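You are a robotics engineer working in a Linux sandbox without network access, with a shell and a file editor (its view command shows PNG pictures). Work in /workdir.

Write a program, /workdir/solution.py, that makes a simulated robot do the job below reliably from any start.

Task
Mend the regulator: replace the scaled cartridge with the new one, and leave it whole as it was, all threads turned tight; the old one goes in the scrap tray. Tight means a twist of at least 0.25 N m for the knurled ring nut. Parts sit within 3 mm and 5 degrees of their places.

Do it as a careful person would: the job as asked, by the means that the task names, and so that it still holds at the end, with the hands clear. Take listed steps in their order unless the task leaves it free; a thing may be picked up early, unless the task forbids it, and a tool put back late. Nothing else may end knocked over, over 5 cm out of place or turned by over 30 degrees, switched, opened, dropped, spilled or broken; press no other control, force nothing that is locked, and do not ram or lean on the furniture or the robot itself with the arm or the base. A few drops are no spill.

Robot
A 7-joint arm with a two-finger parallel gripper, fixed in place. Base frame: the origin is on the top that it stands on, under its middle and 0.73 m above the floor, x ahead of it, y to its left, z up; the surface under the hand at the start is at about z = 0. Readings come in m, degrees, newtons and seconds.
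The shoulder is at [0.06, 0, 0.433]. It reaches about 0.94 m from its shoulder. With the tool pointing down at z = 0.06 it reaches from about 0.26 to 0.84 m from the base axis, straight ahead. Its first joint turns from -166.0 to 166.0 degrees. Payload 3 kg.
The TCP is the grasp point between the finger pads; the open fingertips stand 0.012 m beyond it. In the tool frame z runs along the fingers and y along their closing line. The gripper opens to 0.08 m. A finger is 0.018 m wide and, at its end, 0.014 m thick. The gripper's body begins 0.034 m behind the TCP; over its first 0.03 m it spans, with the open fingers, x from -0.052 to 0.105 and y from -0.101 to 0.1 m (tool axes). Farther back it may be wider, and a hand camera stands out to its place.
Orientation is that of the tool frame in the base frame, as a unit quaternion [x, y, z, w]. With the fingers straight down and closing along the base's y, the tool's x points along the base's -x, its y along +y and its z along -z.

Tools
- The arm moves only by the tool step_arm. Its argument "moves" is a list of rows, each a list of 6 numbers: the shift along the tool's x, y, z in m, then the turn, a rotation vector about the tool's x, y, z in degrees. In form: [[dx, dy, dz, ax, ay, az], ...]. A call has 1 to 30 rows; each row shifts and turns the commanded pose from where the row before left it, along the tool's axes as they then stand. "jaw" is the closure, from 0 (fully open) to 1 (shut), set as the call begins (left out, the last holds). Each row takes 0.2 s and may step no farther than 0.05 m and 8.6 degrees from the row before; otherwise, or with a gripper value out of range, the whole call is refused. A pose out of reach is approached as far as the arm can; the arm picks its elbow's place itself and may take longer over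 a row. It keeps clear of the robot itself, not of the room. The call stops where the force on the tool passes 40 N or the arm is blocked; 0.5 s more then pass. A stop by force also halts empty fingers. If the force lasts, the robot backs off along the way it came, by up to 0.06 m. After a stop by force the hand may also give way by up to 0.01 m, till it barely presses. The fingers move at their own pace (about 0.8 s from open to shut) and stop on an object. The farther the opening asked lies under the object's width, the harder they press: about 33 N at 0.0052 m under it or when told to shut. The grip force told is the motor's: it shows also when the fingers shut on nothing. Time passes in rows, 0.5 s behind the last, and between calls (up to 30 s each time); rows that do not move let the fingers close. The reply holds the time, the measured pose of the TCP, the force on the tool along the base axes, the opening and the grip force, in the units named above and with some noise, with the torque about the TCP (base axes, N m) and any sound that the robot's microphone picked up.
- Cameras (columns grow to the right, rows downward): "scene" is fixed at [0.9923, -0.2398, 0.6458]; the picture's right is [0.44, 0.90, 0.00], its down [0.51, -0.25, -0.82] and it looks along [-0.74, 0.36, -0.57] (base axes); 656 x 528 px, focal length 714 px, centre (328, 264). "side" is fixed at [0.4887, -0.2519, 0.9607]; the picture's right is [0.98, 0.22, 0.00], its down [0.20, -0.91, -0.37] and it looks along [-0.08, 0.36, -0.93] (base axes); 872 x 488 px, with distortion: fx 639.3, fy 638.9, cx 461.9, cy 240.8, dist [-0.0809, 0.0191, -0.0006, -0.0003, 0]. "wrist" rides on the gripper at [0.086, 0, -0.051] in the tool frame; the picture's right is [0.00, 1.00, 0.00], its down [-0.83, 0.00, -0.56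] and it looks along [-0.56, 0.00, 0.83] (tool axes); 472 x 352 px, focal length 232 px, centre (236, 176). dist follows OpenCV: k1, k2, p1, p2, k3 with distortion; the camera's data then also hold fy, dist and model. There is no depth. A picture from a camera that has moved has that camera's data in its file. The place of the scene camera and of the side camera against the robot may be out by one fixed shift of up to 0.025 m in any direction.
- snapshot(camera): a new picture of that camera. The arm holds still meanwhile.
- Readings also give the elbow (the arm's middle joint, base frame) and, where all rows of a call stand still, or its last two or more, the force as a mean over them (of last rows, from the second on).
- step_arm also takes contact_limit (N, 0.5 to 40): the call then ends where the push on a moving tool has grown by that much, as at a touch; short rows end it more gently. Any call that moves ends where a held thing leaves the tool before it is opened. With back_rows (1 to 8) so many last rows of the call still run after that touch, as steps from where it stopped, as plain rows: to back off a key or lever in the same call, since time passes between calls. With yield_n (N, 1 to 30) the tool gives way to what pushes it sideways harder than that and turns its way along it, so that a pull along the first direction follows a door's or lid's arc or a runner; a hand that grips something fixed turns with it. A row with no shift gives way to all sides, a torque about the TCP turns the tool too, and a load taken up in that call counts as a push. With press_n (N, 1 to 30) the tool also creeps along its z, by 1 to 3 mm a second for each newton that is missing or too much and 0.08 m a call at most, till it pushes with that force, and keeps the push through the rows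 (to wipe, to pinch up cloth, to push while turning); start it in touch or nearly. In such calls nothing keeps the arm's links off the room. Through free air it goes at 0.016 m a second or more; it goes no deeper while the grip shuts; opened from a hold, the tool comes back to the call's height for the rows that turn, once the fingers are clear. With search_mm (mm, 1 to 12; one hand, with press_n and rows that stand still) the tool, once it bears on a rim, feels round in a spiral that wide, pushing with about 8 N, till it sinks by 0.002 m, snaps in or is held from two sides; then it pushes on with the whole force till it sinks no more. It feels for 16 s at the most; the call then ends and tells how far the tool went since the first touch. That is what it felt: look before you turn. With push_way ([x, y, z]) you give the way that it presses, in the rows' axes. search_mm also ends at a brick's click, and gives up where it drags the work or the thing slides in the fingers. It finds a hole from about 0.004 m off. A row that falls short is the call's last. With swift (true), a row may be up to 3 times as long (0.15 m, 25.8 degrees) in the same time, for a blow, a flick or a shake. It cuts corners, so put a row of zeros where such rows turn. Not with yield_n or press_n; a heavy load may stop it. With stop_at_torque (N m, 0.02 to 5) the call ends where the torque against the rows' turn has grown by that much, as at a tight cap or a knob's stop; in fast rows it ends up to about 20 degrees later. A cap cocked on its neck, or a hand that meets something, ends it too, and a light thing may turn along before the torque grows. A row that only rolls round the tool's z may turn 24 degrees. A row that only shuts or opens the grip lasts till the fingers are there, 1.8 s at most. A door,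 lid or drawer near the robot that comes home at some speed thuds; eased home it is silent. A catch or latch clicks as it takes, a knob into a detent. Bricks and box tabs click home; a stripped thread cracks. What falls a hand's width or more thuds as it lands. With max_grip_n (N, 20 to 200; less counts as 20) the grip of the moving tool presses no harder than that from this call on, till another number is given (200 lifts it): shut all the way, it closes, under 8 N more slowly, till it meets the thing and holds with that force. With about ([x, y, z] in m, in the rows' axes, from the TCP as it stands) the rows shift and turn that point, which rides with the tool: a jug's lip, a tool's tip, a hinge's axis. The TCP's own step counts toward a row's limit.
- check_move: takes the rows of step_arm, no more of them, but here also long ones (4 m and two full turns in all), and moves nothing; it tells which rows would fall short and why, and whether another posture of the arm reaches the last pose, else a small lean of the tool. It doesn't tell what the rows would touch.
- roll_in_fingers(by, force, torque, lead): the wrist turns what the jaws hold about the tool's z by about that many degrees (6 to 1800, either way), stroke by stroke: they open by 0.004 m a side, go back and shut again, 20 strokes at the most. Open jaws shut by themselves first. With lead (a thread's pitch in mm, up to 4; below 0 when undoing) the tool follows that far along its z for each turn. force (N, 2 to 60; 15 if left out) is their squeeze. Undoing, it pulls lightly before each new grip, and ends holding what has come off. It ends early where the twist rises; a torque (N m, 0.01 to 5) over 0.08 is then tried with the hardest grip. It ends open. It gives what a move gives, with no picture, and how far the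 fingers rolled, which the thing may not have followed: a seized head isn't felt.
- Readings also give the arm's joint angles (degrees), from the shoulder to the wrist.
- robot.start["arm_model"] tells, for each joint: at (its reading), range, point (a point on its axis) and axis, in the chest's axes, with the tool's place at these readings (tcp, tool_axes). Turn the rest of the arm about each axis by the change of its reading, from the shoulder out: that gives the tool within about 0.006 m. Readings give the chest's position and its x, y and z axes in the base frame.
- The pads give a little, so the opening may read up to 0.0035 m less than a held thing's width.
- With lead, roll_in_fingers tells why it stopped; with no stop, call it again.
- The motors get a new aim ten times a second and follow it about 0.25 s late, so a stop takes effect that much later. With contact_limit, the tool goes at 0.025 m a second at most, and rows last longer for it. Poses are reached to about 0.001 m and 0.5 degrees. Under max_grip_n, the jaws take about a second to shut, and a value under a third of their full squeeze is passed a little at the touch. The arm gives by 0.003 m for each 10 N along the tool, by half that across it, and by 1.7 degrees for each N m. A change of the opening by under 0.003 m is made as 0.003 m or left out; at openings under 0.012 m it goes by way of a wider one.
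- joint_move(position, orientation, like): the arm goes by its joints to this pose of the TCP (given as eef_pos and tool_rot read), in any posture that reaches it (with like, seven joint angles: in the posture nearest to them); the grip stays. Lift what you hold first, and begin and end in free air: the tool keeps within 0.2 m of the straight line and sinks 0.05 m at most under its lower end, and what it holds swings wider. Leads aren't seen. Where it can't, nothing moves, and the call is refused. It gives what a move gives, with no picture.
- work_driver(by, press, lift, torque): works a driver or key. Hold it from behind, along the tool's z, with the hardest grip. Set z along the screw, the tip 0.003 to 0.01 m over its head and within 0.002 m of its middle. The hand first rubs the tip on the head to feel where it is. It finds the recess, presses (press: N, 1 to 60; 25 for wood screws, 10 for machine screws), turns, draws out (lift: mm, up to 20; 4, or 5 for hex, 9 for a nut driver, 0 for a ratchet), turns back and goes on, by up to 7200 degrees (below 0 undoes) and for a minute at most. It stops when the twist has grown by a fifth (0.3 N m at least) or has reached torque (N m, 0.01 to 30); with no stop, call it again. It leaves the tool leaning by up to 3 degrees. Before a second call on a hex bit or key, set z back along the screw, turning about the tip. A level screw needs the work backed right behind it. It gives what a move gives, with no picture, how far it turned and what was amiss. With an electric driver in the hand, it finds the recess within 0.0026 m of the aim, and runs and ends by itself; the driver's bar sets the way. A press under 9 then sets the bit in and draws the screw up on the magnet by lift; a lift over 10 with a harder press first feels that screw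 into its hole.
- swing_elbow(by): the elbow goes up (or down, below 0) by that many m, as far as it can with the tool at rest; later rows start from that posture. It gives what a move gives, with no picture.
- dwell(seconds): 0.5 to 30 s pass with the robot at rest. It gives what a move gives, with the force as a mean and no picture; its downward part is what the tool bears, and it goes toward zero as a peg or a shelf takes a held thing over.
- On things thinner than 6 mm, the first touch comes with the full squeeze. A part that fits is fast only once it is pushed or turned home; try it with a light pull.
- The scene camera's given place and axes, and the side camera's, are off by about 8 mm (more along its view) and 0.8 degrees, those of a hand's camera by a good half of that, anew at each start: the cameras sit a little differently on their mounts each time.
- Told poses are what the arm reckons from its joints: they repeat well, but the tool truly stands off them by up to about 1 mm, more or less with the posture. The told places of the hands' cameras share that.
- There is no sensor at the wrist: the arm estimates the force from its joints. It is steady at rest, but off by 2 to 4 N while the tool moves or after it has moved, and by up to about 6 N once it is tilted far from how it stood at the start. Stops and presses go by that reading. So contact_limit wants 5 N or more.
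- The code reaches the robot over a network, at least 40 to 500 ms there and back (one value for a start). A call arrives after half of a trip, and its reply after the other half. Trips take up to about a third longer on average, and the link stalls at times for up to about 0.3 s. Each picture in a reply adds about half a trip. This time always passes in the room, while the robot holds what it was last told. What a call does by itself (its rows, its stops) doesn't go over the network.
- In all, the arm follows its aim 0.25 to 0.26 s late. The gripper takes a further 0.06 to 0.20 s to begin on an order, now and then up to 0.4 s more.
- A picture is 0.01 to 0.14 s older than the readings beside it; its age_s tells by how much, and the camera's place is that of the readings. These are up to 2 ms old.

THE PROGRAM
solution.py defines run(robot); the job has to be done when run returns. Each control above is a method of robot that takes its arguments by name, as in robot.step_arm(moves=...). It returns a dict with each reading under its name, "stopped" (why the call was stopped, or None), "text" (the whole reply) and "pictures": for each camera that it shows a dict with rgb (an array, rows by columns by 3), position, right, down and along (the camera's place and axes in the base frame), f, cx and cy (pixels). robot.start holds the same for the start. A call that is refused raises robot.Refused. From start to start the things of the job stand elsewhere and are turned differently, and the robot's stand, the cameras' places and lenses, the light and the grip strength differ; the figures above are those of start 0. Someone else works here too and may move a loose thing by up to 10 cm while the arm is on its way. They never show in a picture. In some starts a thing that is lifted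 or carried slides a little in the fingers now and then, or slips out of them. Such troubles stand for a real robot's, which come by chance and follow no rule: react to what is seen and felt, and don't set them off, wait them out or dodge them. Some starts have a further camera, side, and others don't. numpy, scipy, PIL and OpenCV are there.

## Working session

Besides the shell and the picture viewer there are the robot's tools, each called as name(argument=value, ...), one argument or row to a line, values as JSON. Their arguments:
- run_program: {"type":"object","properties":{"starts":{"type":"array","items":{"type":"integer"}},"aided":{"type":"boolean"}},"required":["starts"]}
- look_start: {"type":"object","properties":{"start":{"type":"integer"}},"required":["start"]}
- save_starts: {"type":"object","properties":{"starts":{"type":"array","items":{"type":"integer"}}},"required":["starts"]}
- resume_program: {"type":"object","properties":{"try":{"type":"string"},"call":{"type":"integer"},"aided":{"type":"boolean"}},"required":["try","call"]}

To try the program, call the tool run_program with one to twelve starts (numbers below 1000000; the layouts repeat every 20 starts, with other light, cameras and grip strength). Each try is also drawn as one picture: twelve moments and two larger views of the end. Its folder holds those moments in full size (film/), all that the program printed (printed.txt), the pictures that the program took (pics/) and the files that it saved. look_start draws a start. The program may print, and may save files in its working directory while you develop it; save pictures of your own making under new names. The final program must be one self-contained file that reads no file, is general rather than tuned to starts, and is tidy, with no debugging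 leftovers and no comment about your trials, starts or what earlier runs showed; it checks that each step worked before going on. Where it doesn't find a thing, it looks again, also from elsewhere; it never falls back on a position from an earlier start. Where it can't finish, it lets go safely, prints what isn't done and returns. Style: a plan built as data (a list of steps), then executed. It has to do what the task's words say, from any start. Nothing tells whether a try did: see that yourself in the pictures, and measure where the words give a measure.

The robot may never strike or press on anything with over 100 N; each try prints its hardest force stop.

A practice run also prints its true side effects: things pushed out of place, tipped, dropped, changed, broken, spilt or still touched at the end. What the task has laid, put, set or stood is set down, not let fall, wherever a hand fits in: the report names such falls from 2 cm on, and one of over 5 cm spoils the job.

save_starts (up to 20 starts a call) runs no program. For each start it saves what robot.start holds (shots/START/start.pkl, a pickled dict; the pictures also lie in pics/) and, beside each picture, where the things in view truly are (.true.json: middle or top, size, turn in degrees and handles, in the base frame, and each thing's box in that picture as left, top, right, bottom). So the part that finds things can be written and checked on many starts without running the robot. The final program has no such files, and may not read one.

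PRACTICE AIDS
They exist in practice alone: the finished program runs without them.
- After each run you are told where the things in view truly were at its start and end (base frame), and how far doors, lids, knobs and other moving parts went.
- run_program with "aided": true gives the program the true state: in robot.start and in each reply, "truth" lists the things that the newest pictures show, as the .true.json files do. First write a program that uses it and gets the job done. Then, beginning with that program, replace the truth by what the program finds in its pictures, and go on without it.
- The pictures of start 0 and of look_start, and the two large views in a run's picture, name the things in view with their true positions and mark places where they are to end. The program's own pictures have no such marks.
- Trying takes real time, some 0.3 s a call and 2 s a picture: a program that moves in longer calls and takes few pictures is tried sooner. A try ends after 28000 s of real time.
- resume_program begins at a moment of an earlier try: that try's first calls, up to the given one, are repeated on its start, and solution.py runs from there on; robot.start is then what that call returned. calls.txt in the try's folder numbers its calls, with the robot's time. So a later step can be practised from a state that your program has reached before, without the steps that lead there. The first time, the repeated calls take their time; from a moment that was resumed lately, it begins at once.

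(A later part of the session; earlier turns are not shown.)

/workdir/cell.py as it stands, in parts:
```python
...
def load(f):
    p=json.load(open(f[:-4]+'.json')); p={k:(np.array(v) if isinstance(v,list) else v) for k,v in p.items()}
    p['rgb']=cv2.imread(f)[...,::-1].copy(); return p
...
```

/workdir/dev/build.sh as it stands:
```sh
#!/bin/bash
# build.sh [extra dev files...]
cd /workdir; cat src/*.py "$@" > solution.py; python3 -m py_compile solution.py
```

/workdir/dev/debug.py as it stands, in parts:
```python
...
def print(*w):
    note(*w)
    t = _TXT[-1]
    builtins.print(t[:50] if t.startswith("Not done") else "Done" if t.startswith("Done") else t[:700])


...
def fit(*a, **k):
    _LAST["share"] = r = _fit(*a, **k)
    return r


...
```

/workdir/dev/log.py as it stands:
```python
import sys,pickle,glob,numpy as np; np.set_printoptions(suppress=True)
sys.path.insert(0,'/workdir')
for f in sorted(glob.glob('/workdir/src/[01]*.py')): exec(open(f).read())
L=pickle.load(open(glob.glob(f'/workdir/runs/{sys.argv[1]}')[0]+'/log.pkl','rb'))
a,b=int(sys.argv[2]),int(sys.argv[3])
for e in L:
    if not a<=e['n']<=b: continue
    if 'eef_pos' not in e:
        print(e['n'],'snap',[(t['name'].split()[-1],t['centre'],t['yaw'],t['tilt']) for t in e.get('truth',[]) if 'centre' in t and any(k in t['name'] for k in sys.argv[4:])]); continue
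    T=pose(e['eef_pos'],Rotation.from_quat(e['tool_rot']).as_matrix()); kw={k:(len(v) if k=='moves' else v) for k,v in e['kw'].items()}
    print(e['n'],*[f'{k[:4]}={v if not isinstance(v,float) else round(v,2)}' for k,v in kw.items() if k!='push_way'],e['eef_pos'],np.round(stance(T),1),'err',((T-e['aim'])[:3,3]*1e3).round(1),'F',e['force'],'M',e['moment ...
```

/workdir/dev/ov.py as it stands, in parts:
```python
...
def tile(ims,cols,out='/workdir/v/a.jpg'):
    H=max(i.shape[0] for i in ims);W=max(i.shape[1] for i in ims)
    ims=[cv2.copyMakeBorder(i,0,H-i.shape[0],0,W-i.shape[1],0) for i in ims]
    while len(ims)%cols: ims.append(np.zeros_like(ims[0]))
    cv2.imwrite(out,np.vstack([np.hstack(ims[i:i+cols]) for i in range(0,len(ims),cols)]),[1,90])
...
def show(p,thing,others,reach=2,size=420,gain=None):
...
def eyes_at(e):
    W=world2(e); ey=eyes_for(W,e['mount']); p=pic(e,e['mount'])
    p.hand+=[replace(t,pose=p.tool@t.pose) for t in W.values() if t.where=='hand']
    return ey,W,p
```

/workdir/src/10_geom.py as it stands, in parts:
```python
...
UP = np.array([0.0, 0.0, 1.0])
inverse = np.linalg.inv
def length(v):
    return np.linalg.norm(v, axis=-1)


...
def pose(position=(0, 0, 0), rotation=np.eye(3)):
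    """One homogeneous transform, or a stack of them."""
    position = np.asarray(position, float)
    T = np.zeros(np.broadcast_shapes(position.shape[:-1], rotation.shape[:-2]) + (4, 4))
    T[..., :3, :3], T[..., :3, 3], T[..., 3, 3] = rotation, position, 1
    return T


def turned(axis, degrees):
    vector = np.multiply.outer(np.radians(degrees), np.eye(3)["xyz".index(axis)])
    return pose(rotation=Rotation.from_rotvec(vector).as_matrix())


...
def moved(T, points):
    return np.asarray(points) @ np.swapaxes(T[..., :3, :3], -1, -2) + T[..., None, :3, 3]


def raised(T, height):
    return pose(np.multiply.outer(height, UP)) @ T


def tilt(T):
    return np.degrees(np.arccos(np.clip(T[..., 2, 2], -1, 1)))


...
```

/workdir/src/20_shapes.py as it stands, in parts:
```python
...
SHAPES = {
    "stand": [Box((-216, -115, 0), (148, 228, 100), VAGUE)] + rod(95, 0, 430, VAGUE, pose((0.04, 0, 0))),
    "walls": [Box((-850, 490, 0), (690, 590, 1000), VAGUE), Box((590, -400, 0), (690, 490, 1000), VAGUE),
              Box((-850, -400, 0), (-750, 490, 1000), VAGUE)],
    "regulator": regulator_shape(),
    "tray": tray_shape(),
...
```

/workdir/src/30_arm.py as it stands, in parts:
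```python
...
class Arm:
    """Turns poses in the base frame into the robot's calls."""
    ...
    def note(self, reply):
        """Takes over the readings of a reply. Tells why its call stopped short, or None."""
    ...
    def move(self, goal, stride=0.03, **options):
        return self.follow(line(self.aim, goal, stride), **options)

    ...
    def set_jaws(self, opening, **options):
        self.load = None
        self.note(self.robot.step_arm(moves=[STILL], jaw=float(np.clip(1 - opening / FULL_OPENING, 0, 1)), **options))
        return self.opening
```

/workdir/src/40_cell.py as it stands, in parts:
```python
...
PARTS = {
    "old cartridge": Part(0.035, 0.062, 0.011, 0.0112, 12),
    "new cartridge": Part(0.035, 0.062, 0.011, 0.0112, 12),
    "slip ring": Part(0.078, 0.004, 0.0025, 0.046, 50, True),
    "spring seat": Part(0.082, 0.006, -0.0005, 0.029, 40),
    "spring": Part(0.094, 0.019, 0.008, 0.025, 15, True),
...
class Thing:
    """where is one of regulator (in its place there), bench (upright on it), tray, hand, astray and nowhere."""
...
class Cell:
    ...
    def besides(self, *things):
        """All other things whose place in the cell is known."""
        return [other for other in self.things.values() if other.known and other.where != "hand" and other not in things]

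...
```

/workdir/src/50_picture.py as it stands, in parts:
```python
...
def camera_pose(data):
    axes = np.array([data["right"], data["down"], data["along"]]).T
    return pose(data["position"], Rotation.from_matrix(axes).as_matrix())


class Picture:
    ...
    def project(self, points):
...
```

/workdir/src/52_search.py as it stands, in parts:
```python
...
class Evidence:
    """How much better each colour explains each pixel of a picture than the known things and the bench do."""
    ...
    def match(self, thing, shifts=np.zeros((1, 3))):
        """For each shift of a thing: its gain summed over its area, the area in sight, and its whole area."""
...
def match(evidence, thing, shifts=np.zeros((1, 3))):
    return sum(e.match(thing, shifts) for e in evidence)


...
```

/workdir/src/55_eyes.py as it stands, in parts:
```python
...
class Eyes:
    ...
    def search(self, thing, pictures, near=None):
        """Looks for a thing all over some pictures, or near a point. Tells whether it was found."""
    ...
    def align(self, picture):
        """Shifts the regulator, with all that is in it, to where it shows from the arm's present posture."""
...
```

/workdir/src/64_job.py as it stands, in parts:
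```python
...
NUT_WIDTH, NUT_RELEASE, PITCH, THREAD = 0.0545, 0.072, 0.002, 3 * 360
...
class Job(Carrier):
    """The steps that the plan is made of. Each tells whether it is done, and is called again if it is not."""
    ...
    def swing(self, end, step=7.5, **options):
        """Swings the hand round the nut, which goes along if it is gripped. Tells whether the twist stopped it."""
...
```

View /workdir/v/a.jpg

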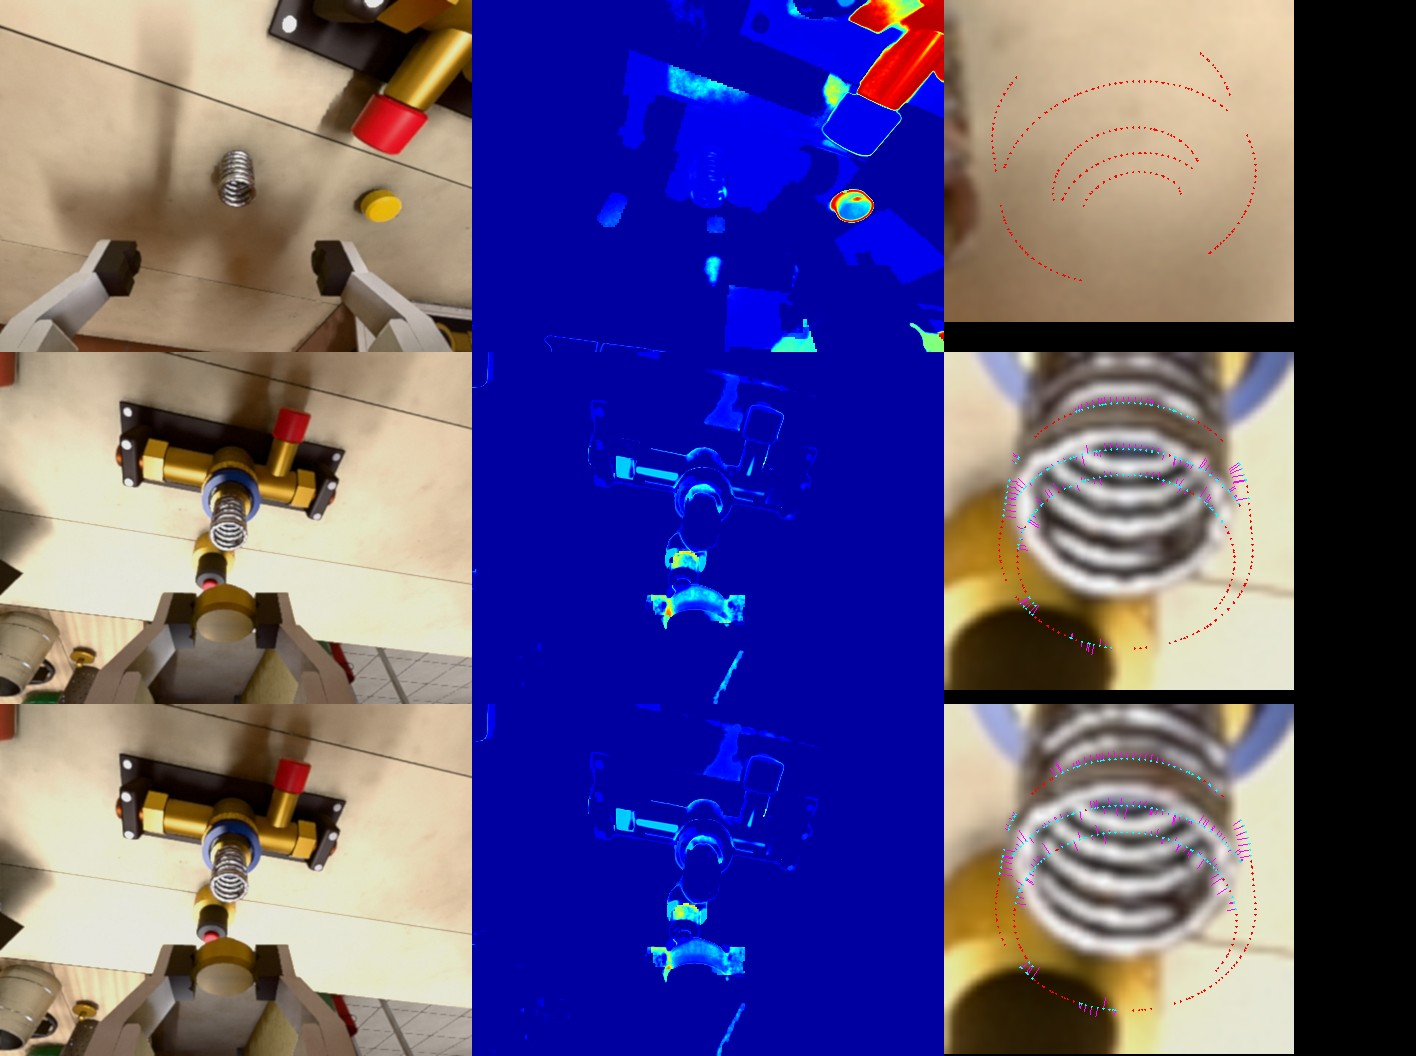

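```bash
cd /workdir && python3 dev/log.py '029_start7' 102 141 nut | sed -E 's/posi=.*like=\[[^]]*\]/JM/; s/orie=\[[^]]*\]//' | cut -c1-200
```

```text
102 snap [('nut', [0.5, 0.055, 0.086], 119.0, 0)]
103 move=1 [0.4999, 0.0549, 0.1841] [75.1  0.1] err [-0.1 -0.  -0.4] F [-0.3, -0.8, 0.4] M 0.01 0.0549 
104 move=10 cont=8 [0.4999, 0.0551, 0.1397] [75.1  0.1] err [-0.1  0.2  0.2] F [0.1, -0.8, 0.0] M 0.19 0.0549 
105 move=1 jaw=1.0 [0.4998, 0.0552, 0.1397] [75.1  0.1] err [-0.2  0.3  0.2] F [-0.1, -0.8, -0.1] M 0.18 0.036 
106 snap [('nut', [0.5, 0.055, 0.086], 119.0, 0)]
107 move=21 cont=12.0 [0.5001, 0.0553, 0.1456] [75.1  0.1] err [  0.1   0.4 -98.7] F [-0.2, -2.5, 0.1] M -0.07 0.036 stopped in row 3: the force on the tool changed by
108 move=20 cont=12.0 [0.5, 0.0553, 0.1456] [75.1  0.1] err [  0.    0.4 -98.7] F [0.0, -0.6, -0.7] M -0.01 0.036 stopped in row 2: the force on the tool changed by
109 move=2 cont=8 [0.5003, 0.0554, 0.1399] [75.1  0.1] err [0.3 0.5 0.4] F [0.0, -0.2, -0.9] M -0.01 0.036 
110 move=1 jaw=0.3 [0.5002, 0.0554, 0.1398] [75.1  0.1] err [0.2 0.5 0.3] F [0.0, -0.2, -0.4] M -0.02 0.056 
111 move=10 cont=16 [0.4999, 0.055, 0.1898] [75.1  0.1] err [-0.1  0.1  0.3] F [-0.2, -1.1, -1.1] M -0.18 0.056 
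112 move=1 [0.4999, 0.055, 0.2195] [75.1  0.1] err [-0.1  0.1  0.5] F [-0.1, -0.8, -1.6] M 0.04 0.056 
113 JM  [0.5273, 0.0159, 0.2194] [-55.   60.2] err [ 27.3 -39.    0.4] F [-1.5, -0.9, -1.0] M -0.28 0.056 
114 move=4 [0.5279, 0.0162, 0.1188] [-54.9  60.3] err [ 0.6  0.2 -0.2] F [-2.7, -0.9, 1.5] M -0.2 0.056 
115 move=1 jaw=0.0 [0.5276, 0.0162, 0.1187] [-55.   60.1] err [ 0.3  0.2 -0.3] F [-2.7, -1.0, 1.4] M -0.2 0.0798 
116 snap [('nut', [0.5, 0.055, 0.086], 119.0, 0)]
117 move=11 cont=10 [0.5025, 0.0517, 0.0934] [-55.   60.1] err [ 0.1  0.2 -0.6] F [-1.6, -1.7, 2.1] M -0.21 0.0798 
118 move=1 jaw=1.0 [0.5023, 0.0514, 0.0934] [-54.9  60.2] err [-0.1 -0.1 -0.6] F [-1.5, -1.3, 3.1] M -0.27 0.0549 
119 move=17 [0.5017, 0.0583, 0.094] [64.4 60.3] err [-0.  -0.9 -0.7] F [0.8, -4.1, -0.8] M -0.47 0.0553 
120 move=1 jaw=0.1 [0.5019, 0.0593, 0.095] [64.9 60.3] err [0.2 0.1 0.3] F [-1.2, -2.2, -0.9] M -0.07 0.0721 
121 move=17 [0.5028, 0.0509, 0.0948] [-55.2  60.1] err [ 0.4 -0.6  0.1] F [-1.7, -0.3, 2.2] M -0.43 0.0721 
122 move=1 jaw=1.0 [0.5026, 0.051, 0.0948] [-55.1  60.1] err [ 0.2 -0.5  0.1] F [-1.4, -0.7, 1.8] M -0.41 0.0553 
123 move=17 [0.5016, 0.0582, 0.0948] [64.7 60.2] err [-0.2 -1.1 -0.6] F [0.5, -4.8, -0.7] M -0.61 0.0553 
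124 move=1 jaw=0.1 [0.5018, 0.0596, 0.0959] [65.2 60.2] err [0.  0.3 0.5] F [-1.5, -3.5, -0.6] M -0.22 0.0721 
125 move=17 [0.5023, 0.051, 0.0952] [-55.2  60.2] err [-0.2 -0.4 -0.2] F [-1.8, -0.1, -0.2] M -0.24 0.0721 
126 move=1 jaw=1.0 [0.5027, 0.0508, 0.0952] [-55.2  60.2] err [ 0.2 -0.6 -0.2] F [-1.6, -0.9, 1.1] M -0.34 0.0553 
127 move=17 [0.5022, 0.0588, 0.0959] [64.3 60.3] err [ 0.5 -0.4  0.4] F [-0.7, -4.0, -1.2] M -0.32 0.0553 
128 move=1 jaw=0.0 [0.5019, 0.0592, 0.0955] [64.8 60.3] err [ 0.2 -0.   0. ] F [-1.3, -1.9, -0.7] M 0.1 0.0801 
129 move=3 [0.5196, 0.0982, 0.1207] [64.9 60.3] err [-0.5 -0.3  0.2] F [-1.1, -2.9, -1.8] M 0.06 0.0801 
130 move=4 [0.5196, 0.0984, 0.2202] [64.9 60. ] err [-0.5 -0.1 -0.3] F [-2.2, -1.5, -1.6] M 0.12 0.0801 
131 JM  [0.4999, 0.0545, 0.2206] [45.2  0.1] err [-20.2 -44.    0.1] F [0.8, -0.2, 0.5] M 0.03 0.0801 
132 move=1 [0.4996, 0.0551, 0.1944] [45.2  0.1] err [-0.4  0.2 -0.2] F [-0.5, -1.4, 0.8] M 0.11 0.0801 
133 move=1 jaw=0.31 [0.4995, 0.0551, 0.1944] [45.2  0.1] err [-0.5  0.2 -0.2] F [-0.4, -1.4, 0.6] M 0.12 0.0549 
134 snap [('nut', [0.5, 0.055, 0.086], 122.0, 0)]
135 move=1 [0.4998, 0.0551, 0.1844] [45.3  0.2] err [-0.3  0.  -0.2] F [-1.2, -0.8, 0.8] M -0.04 0.0549 
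136 move=10 cont=8 [0.5001, 0.0555, 0.1398] [45.2  0.2] err [-0.   0.4  0.2] F [-0.3, 0.0, 1.1] M -0.04 0.0549 
137 move=1 jaw=1.0 [0.5001, 0.0555, 0.1399] [45.2  0.1] err [-0.   0.4  0.3] F [-0.3, 0.2, 1.1] M -0.04 0.036 
138 snap [('nut', [0.5, 0.055, 0.086], 122.0, 0)]
139 move=21 cont=12.0 [0.4996, 0.0552, 0.1456] [45.2  0.1] err [ -0.5   0.1 -98.8] F [-0.9, -0.9, -0.2] M -0.02 0.036 stopped in row 3: the force on the tool changed by
140 move=20 cont=12.0 [0.4995, 0.0552, 0.1457] [45.2  0.1] err [ -0.6   0.1 -98.7] F [0.0, -0.9, -0.9] M -0.12 0.036 stopped in row 2: the force on the tool changed by
141 move=2 cont=8 [0.4998, 0.0554, 0.1399] [45.2  0.2] err [-0.3  0.3  0.3] F [-0.1, -0.3, -0.5] M 0.06 0.036 stopped in row 2: the force on the tool changed by
```

```bash
cd /workdir && cat > dev/data.py <<'E'
import sys,pickle,glob,json,numpy as np,cv2
sys.path.insert(0,'/workdir')
TRUE = {"old cartridge": "scaled cartridge", "new cartridge": "new cartridge", "slip ring": "slip ring", "spring seat": "spring seat",
        "spring": "steel spring", "spring button": "spring button", "bonnet": "regulator bonnet"}
import cell as _c
def runlog(d):
    L=pickle.load(open(d+'/log.pkl','rb'))
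    fs=[f for f in sorted(glob.glob(d+'/pics/*_wrist.png')) if '/000_' not in f]
    P=[np.array(json.load(open(f[:-4]+'.json'))['position']) for f in fs]
    S=[e for e in L if e['call']=='snapshot' and e['kw']['camera']=='wrist']
    last=None; k=0
    for e in L:
        if 'eef_pos' in e: last=e
        elif e['call']=='snapshot' and e['kw']['camera']=='wrist':
            e['last']=last; e['T']={t['name']:t for t in e.get('truth',[])}
            if last:
                c=moved(pose(last['eef_pos'],Rotation.from_quat(last['tool_rot']).as_matrix()),[(.086,0,-.051)])[0]
                while length(P[k]-c)>.004: k+=1
            e['file']=fs[k]; k+=1
    return L,S
E
cat > /tmp/a.py <<'E'
exec(open('/workdir/dev/ov.py').read())
L,S=runlog('/workdir/runs/029_start4')
ims=[]
for e in S:
    for n,name in ((609,'spring button'),(718,'spring button'),(525,'spring seat')):
      if e['n']==n:
        ey,W,p=eyes_at(e); t=W[name]; ey.align(p)
        ev=Evidence(p,ey.cell.besides(t),ey.on_bench)
        im=np.clip(p.rgb[...,::-1]*230/np.percentile(p.rgb,98),0,255).astype(np.uint8)
        g=cv2.applyColorMap(np.clip(ev.gain[...,t.shape[0].colour]*40+128,0,255).astype(np.uint8),cv2.COLORMAP_JET)
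        ims+=[im,g,show(p,t,ey.cell.besides(t),size=350)]
        x,y=p.project([t.place+[0,0,.0158]])[0].astype(int); print(p.features[y,x],p.odds[y,x].round(1))
tile(ims,3)
E
OMP_NUM_THREADS=1 python3 /tmp/a.py; python3 dev/log.py '029_start7' 173 203 nut | sed -E 's/posi=.*like=\[[^]]*\]/JM/; s/orie=\[[^]]*\]//' | cut -c1-150
```

```text
173 move=2 cont=8 [0.4998, 0.0555, 0.1399] [45.1  0.1] err [-0.1  0.1  0.3] F [0.5, -2.3, 0.4] M -0.1 0.036 
174 move=1 jaw=0.3 [0.4998, 0.0555, 0.1398] [45.1  0.1] err [-0.1  0.1  0.2] F [0.6, -2.3, 0.8] M -0.09 0.056 
175 move=10 cont=16 [0.4997, 0.0556, 0.1896] [45.1  0.1] err [-0.2  0.2 -0. ] F [-0.1, -0.7, 0.3] M -0.19 0.056 
176 move=1 [0.4994, 0.0557, 0.2191] [45.1  0.1] err [-0.5  0.3  0.1] F [0.0, -1.1, -1.2] M -0.03 0.056 
177 JM  [0.5269, 0.0157, 0.2189] [-54.8  60. ] err [ 27.  -39.7  -0.1] F [-2.1, -1.2, 0.3] M -0.37 0.056 
178 move=4 [0.5272, 0.0165, 0.1192] [-54.8  60.1] err [0.1 0.5 0.2] F [-1.7, -1.6, 1.7] M -0.25 0.056 
179 move=1 jaw=0.0 [0.527, 0.0165, 0.1191] [-54.8  60.1] err [-0.1  0.5  0.1] F [-1.7, -1.5, 1.9] M -0.23 0.0798 
180 snap [('nut', [0.5, 0.055, 0.086], 122.0, 0)]
181 move=11 cont=10 [0.5024, 0.0514, 0.094] [-54.8  60.1] err [ 0.1 -0.1 -0. ] F [-2.3, -1.2, 1.9] M -0.3 0.0798 
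182 move=1 jaw=1.0 [0.5024, 0.0514, 0.094] [-54.8  60.1] err [ 0.1 -0.1 -0. ] F [-2.3, -1.2, 2.1] M -0.3 0.0549 
183 move=17 [0.5016, 0.0589, 0.0943] [65.3 60.2] err [ 0.  -0.3 -0.4] F [0.7, -6.4, 0.0] M -0.07 0.0549 
184 move=1 jaw=0.1 [0.5012, 0.0598, 0.0942] [64.9 60.2] err [-0.4  0.6 -0.5] F [-1.3, -3.3, -0.5] M -0.08 0.0721 
185 move=17 [0.5026, 0.0511, 0.0947] [-54.9  60.1] err [ 0.4 -0.4 -0. ] F [-2.3, -0.8, -0.9] M -0.37 0.0721 
186 move=1 jaw=1.0 [0.5024, 0.0515, 0.095] [-55.  60.] err [ 0.2 -0.   0.3] F [-1.6, -0.6, 0.8] M -0.32 0.0549 
187 move=17 [0.5018, 0.059, 0.095] [64.9 60.2] err [ 0.2 -0.3 -0.4] F [1.8, -3.7, -0.2] M -0.42 0.0549 
188 move=1 jaw=0.1 [0.5016, 0.0595, 0.0948] [65.  60.2] err [-0.   0.2 -0.6] F [-0.2, -1.9, -1.8] M -0.15 0.0721 
189 move=17 [0.5022, 0.051, 0.0956] [-55.   59.9] err [-0.1 -0.5  0.2] F [-1.1, -2.5, 1.0] M -0.43 0.0721 
190 move=1 jaw=1.0 [0.5023, 0.051, 0.0956] [-54.9  60.1] err [ 0.  -0.5  0.2] F [-1.1, -2.4, 1.3] M -0.43 0.0549 
191 move=17 [0.5016, 0.0594, 0.0957] [64.9 60.1] err [0.  0.1 0.2] F [1.5, -4.0, -0.1] M -0.12 0.0549 
192 move=1 jaw=0.0 [0.5015, 0.0595, 0.0956] [65. 60.] err [-0.1  0.2  0.1] F [-1.6, -2.5, -1.3] M -0.01 0.0801 
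193 move=3 [0.5198, 0.0986, 0.1207] [65. 60.] err [-0.1  0.1  0.2] F [-1.2, -2.4, -1.4] M 0.02 0.0801 
194 move=4 [0.5194, 0.0983, 0.2206] [64.9 59.9] err [-0.5 -0.2  0.1] F [-0.9, -1.9, -0.4] M -0.35 0.0801 
195 JM  [0.4996, 0.0548, 0.2201] [45.  -0.1] err [-20.3 -43.7  -0.4] F [1.0, 0.2, 0.4] M -0.17 0.0801 
196 move=1 [0.5, 0.0551, 0.1939] [45.  0.] err [ 0.1 -0.3 -0.7] F [0.0, -0.7, 0.1] M 0.04 0.0801 
197 move=1 jaw=0.31 [0.5001, 0.0551, 0.1941] [45.  -0.1] err [ 0.2 -0.3 -0.5] F [0.5, -1.3, 0.2] M 0.03 0.0549 
198 snap [('nut', [0.5, 0.055, 0.086], 121.0, 0)]
199 move=1 [0.4998, 0.055, 0.1841] [45.  0.] err [-0.1 -0.1 -0.5] F [0.4, -1.5, 1.0] M 0.23 0.0549 
200 move=10 cont=8 [0.4998, 0.0554, 0.1399] [45.  0.] err [-0.1  0.3  0.3] F [-0.5, -1.9, 0.2] M 0.12 0.0549 
201 move=1 jaw=1.0 [0.4997, 0.0554, 0.1399] [45. -0.] err [-0.2  0.3  0.3] F [-0.6, -2.0, 0.3] M 0.07 0.036 
202 snap [('nut', [0.5, 0.055, 0.086], 121.0, 0)]
203 move=21 cont=12.0 [0.5, 0.0547, 0.244] [45.  0.] err [ 0.1 -0.4 -0.4] F [-0.4, -1.2, -2.9] M -0.21 0.036 Traceback (most recent call last):
  File "/tmp/a.py", line 2, in <module>
    L,S=runlog('/workdir/runs/029_start4')
        ~~~~~~^^^^^^^^^^^^^^^^^^^^^^^^^^^^
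  File "<string>", line 18, in runlog
IndexError: list index out of range
```

```bash
cd /workdir && sed -i 's/>.004: k+=1/>.008: k+=1/' dev/data.py && ls runs/029_start4/pics | wc -l && ls runs/029_start4/pics | tail -3 && python3 - <<'E'
import pickle
L=pickle.load(open('/workdir/runs/029_start4/log.pkl','rb'))
print(sum(e['call']=='snapshot' for e in L), sum(e['pics'] for e in L), [(e['n'],e['pics']) for e in L if e['pics'] and e['call']!='snapshot'])
E
OMP_NUM_THREADS=1 python3 /tmp/a.py
```

```text
506
975_wrist.png
980_wrist.json
980_wrist.png
250 250 []Traceback (most recent call last):
  File "/tmp/a.py", line 2, in <module>
    L,S=runlog('/workdir/runs/029_start4')
        ~~~~~~^^^^^^^^^^^^^^^^^^^^^^^^^^^^
  File "<string>", line 18, in runlog
IndexError: list index out of range
```

```bash
cd /workdir && sed -i "s/\[(.086,0,-.051)\])/[e['mount'][:3,3]])/" dev/data.py && OMP_NUM_THREADS=1 python3 /tmp/a.py; python3 - <<'E'
import pickle,numpy as np,sys
sys.path.insert(0,'/workdir')
exec(open('/workdir/dev/ov.py').read())
for s in range(0,20):
    st=pickle.load(open(f'/workdir/shots/{s}/start.pkl','rb')); T=pose(st['eef_pos'],Rotation.from_quat(st['tool_rot']).as_matrix()); w=st['pictures']['wrist']
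    M=inverse(T)@camera_pose(w); print(s,M[:3,3].round(3),M[:3,2].round(2),w['rgb'].shape[:2],round(w['f']),end=' | ')
E
```

```text
0 [ 0.087  0.    -0.05 ] [-0.56 -0.    0.83] (352, 472) 232 | 1 [ 0.086  0.001 -0.05 ] [-0.56  0.    0.83] (352, 472) 232 | 2 [ 0.085 -0.    -0.05 ] [-0.56 -0.    0.83] (352, 472) 232 | 3 [ 0.085 -0.    -0.05 ] [-0.56 -0.    0.83] (352, 472) 232 | 4 [ 0.086  0.    -0.05 ] [-0.56 -0.    0.83] (352, 472) 232 | 5 [ 0.086  0.001 -0.05 ] [-0.56 -0.    0.83] (352, 472) 232 | 6 [ 0.087  0.001 -0.05 ] [-0.56 -0.    0.83] (352, 472) 232 | 7 [ 0.087  0.    -0.05 ] [-0.56  0.    0.83] (352, 472) 232 | 8 [ 0.087  0.    -0.05 ] [-0.56 -0.    0.83] (352, 472) 232 | 9 [ 0.087 -0.001 -0.05 ] [-0.56  0.    0.83] (352, 472) 232 | 10 [ 0.085 -0.001 -0.05 ] [-0.56  0.    0.83] (352, 472) 232 | 11 [ 0.086 -0.001 -0.05 ] [-0.56  0.    0.83] (352, 472) 232 | 12 [ 0.086  0.    -0.05 ] [-0.56 -0.    0.83] (352, 472) 232 | 13 [ 0.087  0.    -0.05 ] [-0.56  0.    0.83] (352, 472) 232 | 14 [ 0.087 -0.    -0.05 ] [-0.56  0.    0.83] (352, 472) 232 | 15 [ 0.086  0.001 -0.05 ] [-0.56 -0.    0.83] (352, 472) 232 | 16 [ 0.087  0.001 -0.05 ] [-0.56  0.    0.83] (352, 472) 232 | 17 [ 0.086  0.001 -0.05 ] [-0.56  0.    0.83] (352, 472) 232 | 18 [ 0.087 -0.    -0.05 ] [-0.56 -0.    0.83] (352, 472) 232 | 19 [ 0.086 -0.001 -0.05 ] [-0.56  0.    0.83] (352, 472) 232 | Traceback (most recent call last):
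  File "/tmp/a.py", line 2, in <module>
    L,S=runlog('/workdir/runs/029_start4')
        ~~~~~~^^^^^^^^^^^^^^^^^^^^^^^^^^^^
  File "<string>", line 18, in runlog
IndexError: list index out of range
```

```bash
cd /workdir && python3 - <<'E'
exec(open('/workdir/dev/ov.py').read())
d='/workdir/runs/029_start4'
L=pickle.load(open(d+'/log.pkl','rb'))
print([e['n'] for e in L if e['call']=='snapshot'][:40]); print([int(f.split('/')[-1][:3]) for f in sorted(glob.glob(d+'/pics/*_wrist.png'))][:41]); print([f for f in glob.glob(d+'/pics/*.png') if 'wrist' not in f])
a=[e['n'] for e in L if e['call']=='snapshot']; b=[int(f.split('/')[-1].split('_')[0]) for f in sorted(glob.glob(d+'/pics/*_wrist.png'))][1:]
print([(x,y-x) for x,y in zip(a,b)][::8])
E
head -12 runs/029_start4/calls.txt | cut -c1-100
```

```text
[1, 3, 5, 7, 9, 13, 17, 19, 22, 24, 26, 30, 76, 80, 82, 86, 91, 95, 99, 101, 104, 109, 112, 116, 118, 127, 129, 132, 136, 140, 144, 148, 150, 159, 161, 164, 168, 172, 177, 181]
[0, 1, 3, 6, 8, 11, 16, 20, 23, 27, 29, 32, 37, 99, 103, 104, 106, 110, 116, 120, 125, 127, 130, 136, 139, 143, 146, 155, 158, 161, 166, 170, 175, 179, 181, 191, 194, 197, 201, 206, 211]
['/workdir/runs/029_start4/pics/000_scene.png', '/workdir/runs/029_start4/pics/000_side.png']
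[(1, 0), (22, 5), (91, 19), (118, 25), (150, 29), (183, 33), (214, 32), (242, 35), (275, 38), (306, 40), (337, 44), (356, 43), (384, 44), (413, 44), (440, 48), (473, 50), (494, 49), (522, 50), (541, 52), (575, 45), (601, 55), (624, 56), (650, 58), (682, 56), (710, 60), (733, 61), (759, 63), (791, 61), (819, 65), (850, 63), (878, 65), (911, 64)]
1 0.1 s snapshot
2 1.6 s joint_move
3 1.7 s snapshot
4 5.7 s joint_move
5 5.8 s snapshot
6 8.8 s joint_move
7 8.9 s snapshot
8 12.8 s joint_move
9 12.9 s snapshot
10 14.1 s step_arm
11 19.3 s joint_move
12 20.1 s step_arm
```

```bash
cd /workdir && sed -i "s|sorted(glob.glob(d+'/pics/\*_wrist.png'))|sorted(glob.glob(d+'/pics/*_wrist.png'),key=lambda f:int(f.split('/')[-1].split('_')[0]))|" dev/data.py && OMP_NUM_THREADS=1 python3 /tmp/a.py
```

```text
[-0.00035286 -0.00002811  0.03012036 -2.9444542 ] [8.6 3.3 5.3 3.4 3.3 3.3 3.3 3.3 3.3 3.4 3.3 6.3]
[-0.02918005  0.07147003 -0.4351968  -2.9911633 ] [-2.8 -1.9 -3.1 -0.5  1.8  0.8 -2.9 -2.5 -3.1 -3.1 -0.2 -0.1]
[-0.04883289  0.11069319 -0.45887944 -2.9947715 ] [-2.6 -2.  -3.  -0.8  1.8  0.7 -2.8 -2.5 -3.  -3.   0.7  0. ]
```

View /workdir/v/a.jpg

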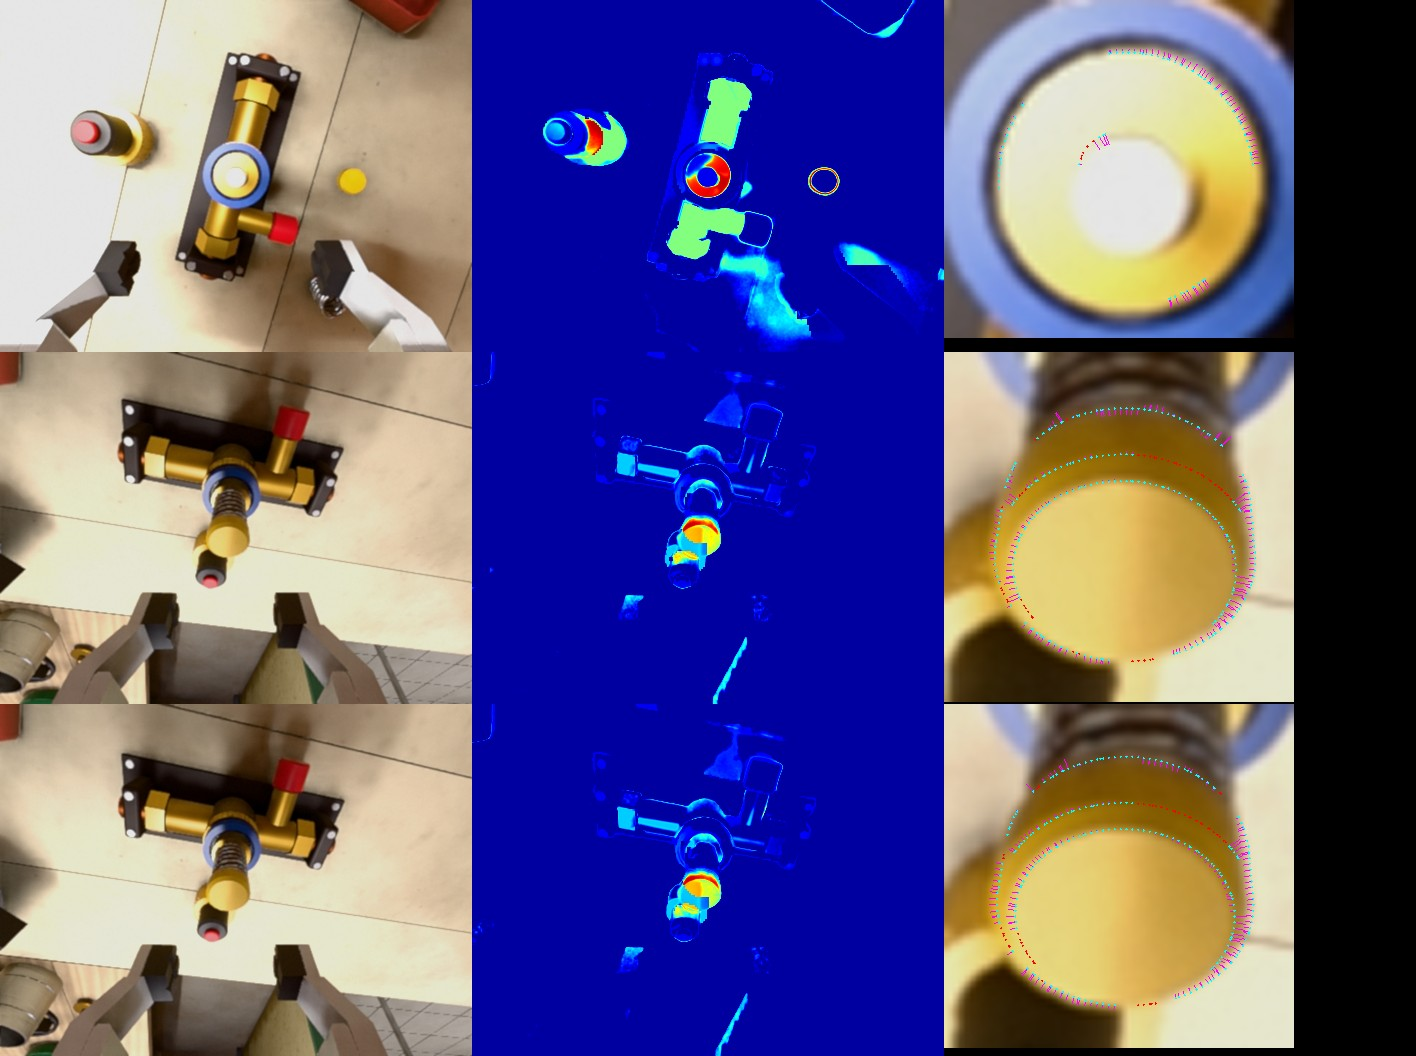

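```bash
cd /workdir && python3 - <<'E'
import pickle
for d,a,b in (('029_start2',26,135),('029_start7',26,70),('029_start7',104,184)):
  L=pickle.load(open(f'/workdir/runs/{d}/log.pkl','rb')); last=None; print('\n',d)
  for e in L:
    if a<e['n']<b:
        for t in e.get('truth') or ():
            if 'nut' in t['name']:
                k=(round(t['foot_top_z'][0]*1e3,1),round(t['yaw']),t['tilt'])
                if k!=last or len(e['kw'].get('moves',()))==17 and e.get('opening',1)<.06: print(e['n'],k,e.get('moment',[0]*3)[2],end='; ')
                last=k
        if 'heard' in e.get('text','') or 'sound' in e.get('text',''): print(e['n'],[l for l in e['text'].split('\n') if 'heard' in l or 'sound' in l])
print([t for t in L[183]['truth'] if 'nut' in t['name']]); print([t for t in L[125]['truth'] if 'nut' in t['name']]); print(L[122]['text'][:900])
E
```

```text
 029_start2
27 (64.0, 0, 0) 0.24; 32 (65.0, 118, 0) 0.01; 36 (65.0, -124, 0) 0.08; 40 (66.0, -9, 0) 0.12; 44 (67.0, 111, 0) 0.14; 48 (67.0, -129, 0) 0.16; 51 (67.0, -130, 0) 0.14; 52 (68.0, -9, 0) -0.09; 53 (68.0, -10, 0) -0.13; 56 (68.0, 110, 0) 0.26; 57 (69.0, 110, 0) 0.22; 60 (69.0, -130, 0) 0.08; 64 (70.0, -10, 0) 0.19; 68 (70.0, 110, 0) -0.06; 80 (168.0, 110, 0) -0.27; 81 (169.0, 110, 0) 0; 83 (70.0, 121, 0) -0.16; 107 (70.0, 120, 0) -0.12; 118 (70.0, -120, 0) 0.14; 122 (70.0, 0, 0) 0.28; 126 (70.0, 120, 0) 0.19; 
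 029_start7
27 (64.0, 0, 0) -0.11; 33 (65.0, 119, 0) 0.03; 37 (65.0, -121, 0) 0.07; 41 (66.0, -2, 0) -0.24; 42 (66.0, -1, 0) -0.24; 45 (67.0, 119, 0) -0.23; 48 (67.0, 118, 0) -0.39; 49 (67.0, -122, 0) -0.08; 50 (67.0, -121, 0) -0.14; 53 (68.0, -1, 0) -0.21; 57 (69.0, 119, 0) -0.2; 61 (69.0, -122, 0) -0.22; 65 (70.0, -1, 0) -0.26; 69 (70.0, 119, 0) -0.01; 
 029_start7
105 (70.0, 119, 0) 0.18; 119 (70.0, 122, 0) -0.47; 123 (70.0, 122, 0) -0.61; 127 (70.0, 122, 0) -0.32; 151 (70.0, 122, 0) -0.49; 155 (70.0, 122, 0) -0.71; 159 (70.0, 122, 0) -0.68; 183 (70.0, -118, 0) -0.07; [{'name': 'knurled ring nut', 'centre': [0.5, 0.055, 0.086], 'size': [0.056, 0.056, 0.033], 'yaw': -118.0, 'tilt': 0, 'foot_top_z': [0.07, 0.103]}]
[{'name': 'knurled ring nut', 'centre': [0.5, 0.055, 0.086], 'size': [0.056, 0.056, 0.033], 'yaw': 122.0, 'tilt': 0, 'foot_top_z': [0.07, 0.103]}]
time_s: 307.1
eef_pos: [0.5016, 0.0582, 0.0948]
tool_rot: [-0.463, 0.731, -0.268, -0.424]
force: [0.5, -4.8, -0.7]
moment: [-0.04, 0.16, -0.61]
opening: 0.0553
grasp_force: 30.9
joint angles: [19.2, 46.8, 2.9, 109.5, -38.7, 79.6, -15.0]
elbow: [0.329, 0.098, 0.5899]
joints allow a turn about the tool's z of: [190.0, -210.0]
chest position: [-0.0002, 0.0, 0.4331]
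chest axes: [[1.0, 0.0, -0.0001], [0.0, 1.0, 0.0], [0.0001, 0.0, 1.0]]
```

```bash
cd /workdir && sed -n '108,118p' runs/029_start7/calls.txt | tr '\n' ';' && python3 dev/log.py '029_start7' 171 172 | cut -c1-200 && cat > dev/exp.py <<'E'


def run(robot):
    import pickle
    job = Job.__new__(Job)
    st = pickle.load(open("/workdir/shots/7/start.pkl", "rb")) if False else None
    arm = Arm.__new__(Arm)
    arm.robot, arm.load = robot, None
    arm.note(robot.start)
    arm.aim = arm.tool
    job.arm, job.nut_turned, job.heading, job.shunned = arm, THREAD, -55.0, []
    class C(dict):
        pass
    job.cell = {"regulator": Thing("regulator", pose((0.5, 0.0552, 0.0009)))}

    def tell(w):
        r = arm.reply
        t = [t for t in r.get("truth", []) if "nut" in t["name"] or "bonnet" in t["name"]]
        print(w, r["force"], r["moment"][2], [(x["foot_top_z"][0], x["yaw"], x["tilt"]) for x in t], r["stopped"])
    tell("start")
    arm.set_jaws(0); tell("grip")
    job.swing(-25); tell("undo 30")
    job.swing(-55); tell("back 30")
    job.swing(-70); tell("back 15")
    job.swing(-25); tell("undo 45")
    job.swing(5); tell("undo 30")
    for k in range(3):
        arm.move(raised(arm.aim, 0.002)); tell("up 2")
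        arm.move(pose((0.5, 0.0552, 0)) @ turned("z", 15) @ pose((-0.5, -0.0552, 0)) @ arm.aim); tell("undo 15")
E
dev/build.sh dev/exp.py
```

```text
108 277.1 s step_arm;109 278.0 s step_arm;110 279.0 s step_arm;111 281.6 s step_arm;112 282.7 s step_arm;113 285.6 s joint_move;114 287.0 s step_arm;115 288.1 s step_arm;116 288.2 s snapshot;117 291.1 s step_arm;118 292.8 s step_arm;171 move=21 cont=12.0 [0.4997, 0.0554, 0.1452] [45.1  0.1] err [ -0.2   0.  -99.2] F [0.5, -0.5, -1.1] M -0.1 0.036 stopped in row 3: the force on the tool changed by
172 move=20 cont=12.0 [0.4994, 0.0554, 0.1452] [45.1  0.1] err [ -0.5   0.  -99.2] F [-0.4, -1.1, 0.2] M -0.22 0.036 stopped in row 3: the force on the tool changed by
```

resume_program(
  try="029_start7",
  call=117,
  aided=true,
)

```text
start 7: the program ran to its end; ended at 306 s after 12 calls; force stops 0; side effects: pv nut is still touched; picture: runs/030_start7/film.png
truly, at the start (base frame, m): new cartridge middle [0.568, 0.224, 0.039], turned -115.0 degrees; regulator bonnet middle [0.5, 0.055, 0.124], turned 0.0 degrees; knurled ring nut middle [0.5, 0.055, 0.08], turned 0.0 degrees; scrap top [0.331, 0.199, 0.004], turned -6.0 degrees; scrap tray middle [0.331, 0.199, 0.015], turned -6.0 degrees
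truly, at the end (base frame, m): new cartridge middle [0.568, 0.224, 0.039], turned -115.0 degrees; regulator bonnet middle [0.5, 0.055, 0.124], turned 0.0 degrees; knurled ring nut middle [0.501, 0.055, 0.092], turned -162.0 degrees; scrap top [0.331, 0.199, 0.004], turned -6.0 degrees; scrap tray middle [0.331, 0.199, 0.015], turned -6.0 degrees; regulator leaflet middle [0.212, 0.385, 0.133], turned 2.0 degrees
start [-1.6, -1.7, 2.1] -0.21 [(0.087, 0.0, 0), (0.07, 119.0, 0)] None
grip [-1.6, -1.3, 3.1] -0.28 [(0.087, 0.0, 0), (0.07, 119.0, 0)] None
undo 30 [-4.6, -2.4, -3.0] -0.87 [(0.087, 0.0, 0), (0.07, 122.0, 0)] None
back 30 [-5.7, -1.4, -0.8] -0.28 [(0.087, 0.0, 0), (0.07, 93.0, 0)] None
back 15 [-4.8, -1.7, -3.9] -0.46 [(0.087, 0.0, 0), (0.07, 78.0, 0)] None
undo 45 [-4.3, -2.2, 0.4] -0.5 [(0.087, 0.0, 0), (0.071, 123.0, 0)] None
undo 30 [-2.6, -1.5, -0.4] -0.17 [(0.087, 0.0, 0), (0.071, 153.0, 0)] None
up 2 [-2.1, -1.3, -0.6] -0.19 [(0.087, 0.0, 0), (0.072, 153.0, 0)] None
undo 15 [-2.2, -3.3, -1.5] -0.18 [(0.087, 0.0, 0), (0.072, 168.0, 0)] None
up 2 [-2.5, -1.8, -1.7] -0.17 [(0.087, 0.0, 0), (0.074, 168.0, 0)] None
undo 15 [-1.6, -1.8, -1.6] -0.04 [(0.087, 0.0, 0), (0.074, -177.0, 0)] None
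up 2 [-1.0, -1.2, -1.8] -0.09 [(0.087, 0.0, 0), (0.076, -178.0, 0)] None
undo 15 [-1.5, -1.6, -2.1] -0.23 [(0.087, 0.0, 0), (0.075, -162.0, 1)] None
```

```bash
cd /workdir
cat > dev/bench_search.py <<'E'
exec(open('/workdir/dev/ov.py').read())
import re,time
def off(thing,t):
    top=max(s.high for s in SHAPES[thing.name])+.0008; a,b=tilt(thing.pose),t['tilt']
    if PARTS[thing.name].reversible: a,b=min(a,180-a),min(b,180-b)
    return round(1e3*length(moved(thing.pose,[top/2*UP])[0]-t['centre']),1),round(abs(a-b))
_l=likeness; LOG=[]
def likeness(ev,g,share,*a):
    gain,seen,whole=match(ev,g)[:,0]; r=_l(ev,g,share,*a); LOG.append((round(r*1e3,2),round(share,2),round(gain/max(seen,1e-9),2),round(float(tilt(g.pose))),(g.place*1e3).round().tolist())); return r
only=[int(x) for x in sys.argv[2:]]
for d in sorted(glob.glob('/workdir/runs/'+sys.argv[1])):
    L,S=runlog(d); txt=open(d+'/log.txt').read()
    for n,k,name in re.findall(r'(\d+) search ([3]) \w+ ([a-z ]+) \[',txt):
        if name not in PARTS or only and int(n) not in only: continue
        es=[e for e in S if e['n']<=int(n)][-int(k):]
        ey,W,p=eyes_at(es[-1]); ps=[eyes_at(e)[2] for e in es]; t=W[name]; LOG.clear(); t0=time.time()
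        ok=ey.search(t,ps,t.middle); T=es[-1]['T'].get(TRUE[name])
        o=off(t,T) if T else None
        if only or not ok or not o or o[0]>2.5 or o[1]>5: print(d[-11:],n,name,ok,o,'true tilt',T and T['tilt'],round(time.time()-t0))
        else: print('.',end='',flush=True)
        if only: print(*sorted(LOG,reverse=True)[:12],sep='\n')
E
OMP_NUM_THREADS=1 python3 dev/bench_search.py 029_start4 626 735
```

```text
/029_start4 626 spring button True (np.float64(3.9), 165) true tilt 0 14
(np.float64(1.07), np.float64(0.66), np.float64(1.51), 165, [390.0, -177.0, 148.0])
(np.float64(1.01), np.float64(0.65), np.float64(1.47), 165, [390.0, -176.0, 148.0])
(np.float64(0.67), np.float64(0.52), np.float64(1.52), 3, [392.0, -174.0, 129.0])
(np.float64(0.66), np.float64(0.51), np.float64(1.53), 3, [392.0, -174.0, 129.0])
(0.0, np.float64(0.43), np.float64(1.52), 22, [395.0, -175.0, 130.0])
(0.0, np.float64(0.43), np.float64(1.5), 143, [385.0, -175.0, 148.0])
(0.0, np.float64(0.42), np.float64(1.47), 146, [386.0, -176.0, 148.0])
(0.0, np.float64(0.4), np.float64(1.61), 150, [394.0, -178.0, 148.0])
(0.0, np.float64(0.38), np.float64(1.51), 32, [396.0, -174.0, 132.0])
(0.0, np.float64(0.37), np.float64(1.57), 152, [396.0, -176.0, 148.0])
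/029_start4 735 spring button True (np.float64(3.7), 165) true tilt 0 14
(np.float64(0.76), np.float64(0.61), np.float64(1.28), 165, [390.0, -176.0, 148.0])
(np.float64(0.75), np.float64(0.6), np.float64(1.26), 165, [390.0, -176.0, 148.0])
(np.float64(0.55), np.float64(0.52), np.float64(1.22), 3, [392.0, -174.0, 129.0])
(0.0, np.float64(0.46), np.float64(1.32), 151, [389.0, -178.0, 149.0])
(0.0, np.float64(0.44), np.float64(1.26), 21, [395.0, -174.0, 129.0])
(0.0, np.float64(0.43), np.float64(1.3), 148, [386.0, -176.0, 148.0])
(0.0, np.float64(0.41), np.float64(1.35), 149, [392.0, -179.0, 148.0])
(0.0, np.float64(0.41), np.float64(1.3), 145, [385.0, -174.0, 148.0])
(0.0, np.float64(0.4), np.float64(1.29), 29, [396.0, -173.0, 131.0])
(0.0, np.float64(0.37), np.float64(1.35), 148, [394.0, -178.0, 148.0])
```

```bash
cd /workdir && cat > /tmp/a.py <<'E'
exec(open('/workdir/dev/ov.py').read())
L,S=runlog('/workdir/runs/029_start4')
es=[e for e in S if e['n']<=626][-3:]; ims=[]
ey,W,p=eyes_at(es[-1]); ps=[eyes_at(e)[2] for e in es]; t=W['spring button']; print([e['n'] for e in es],es[-1]['T']['spring button'],W['spring'].place,es[-1]['T']['steel spring'])
t.pose=pose((.392,-.174,.129)); print(fit(ps,t,ey.cell.besides(t),(.003,)*3+(.15,)*3),t.place,tilt(t.pose))
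ims+=[show(p,t,ey.cell.besides(t),size=420) for p in ps]
g=ey.cell['regulator']; ims+=[show(p,g,ey.cell.besides(g),size=420) for p in ps]
for p in ps:
    r=replace(g); print(fit([p],r,ey.cell.besides(g),(.002,.002,0,0,0,0),(3,2,1.5)),(r.place-g.place)*1e3)
tile(ims,3)
E
OMP_NUM_THREADS=1 python3 /tmp/a.py
```

```text
[622, 624, 626] {'name': 'spring button', 'centre': [0.392, -0.173, 0.137], 'size': [0.027, 0.027, 0.017], 'yaw': 177.0, 'tilt': 0, 'foot_top_z': [0.128, 0.145]} [ 0.39109701 -0.17452881  0.09469797] {'name': 'steel spring', 'centre': [0.392, -0.174, 0.114], 'size': [0.025, 0.025, 0.04], 'yaw': 103.0, 'tilt': 180, 'foot_top_z': [0.094, 0.134]}
0.5150166852057843 [ 0.3917915  -0.1743449   0.12892227] 2.813115802288439
0.9208333333333333 [0.20871245 1.01476066 0.        ]
0.9296875 [-0.06290559  0.5432806   0.        ]
0.895397489539749 [ 0.41025303 -0.02819244  0.        ]
```

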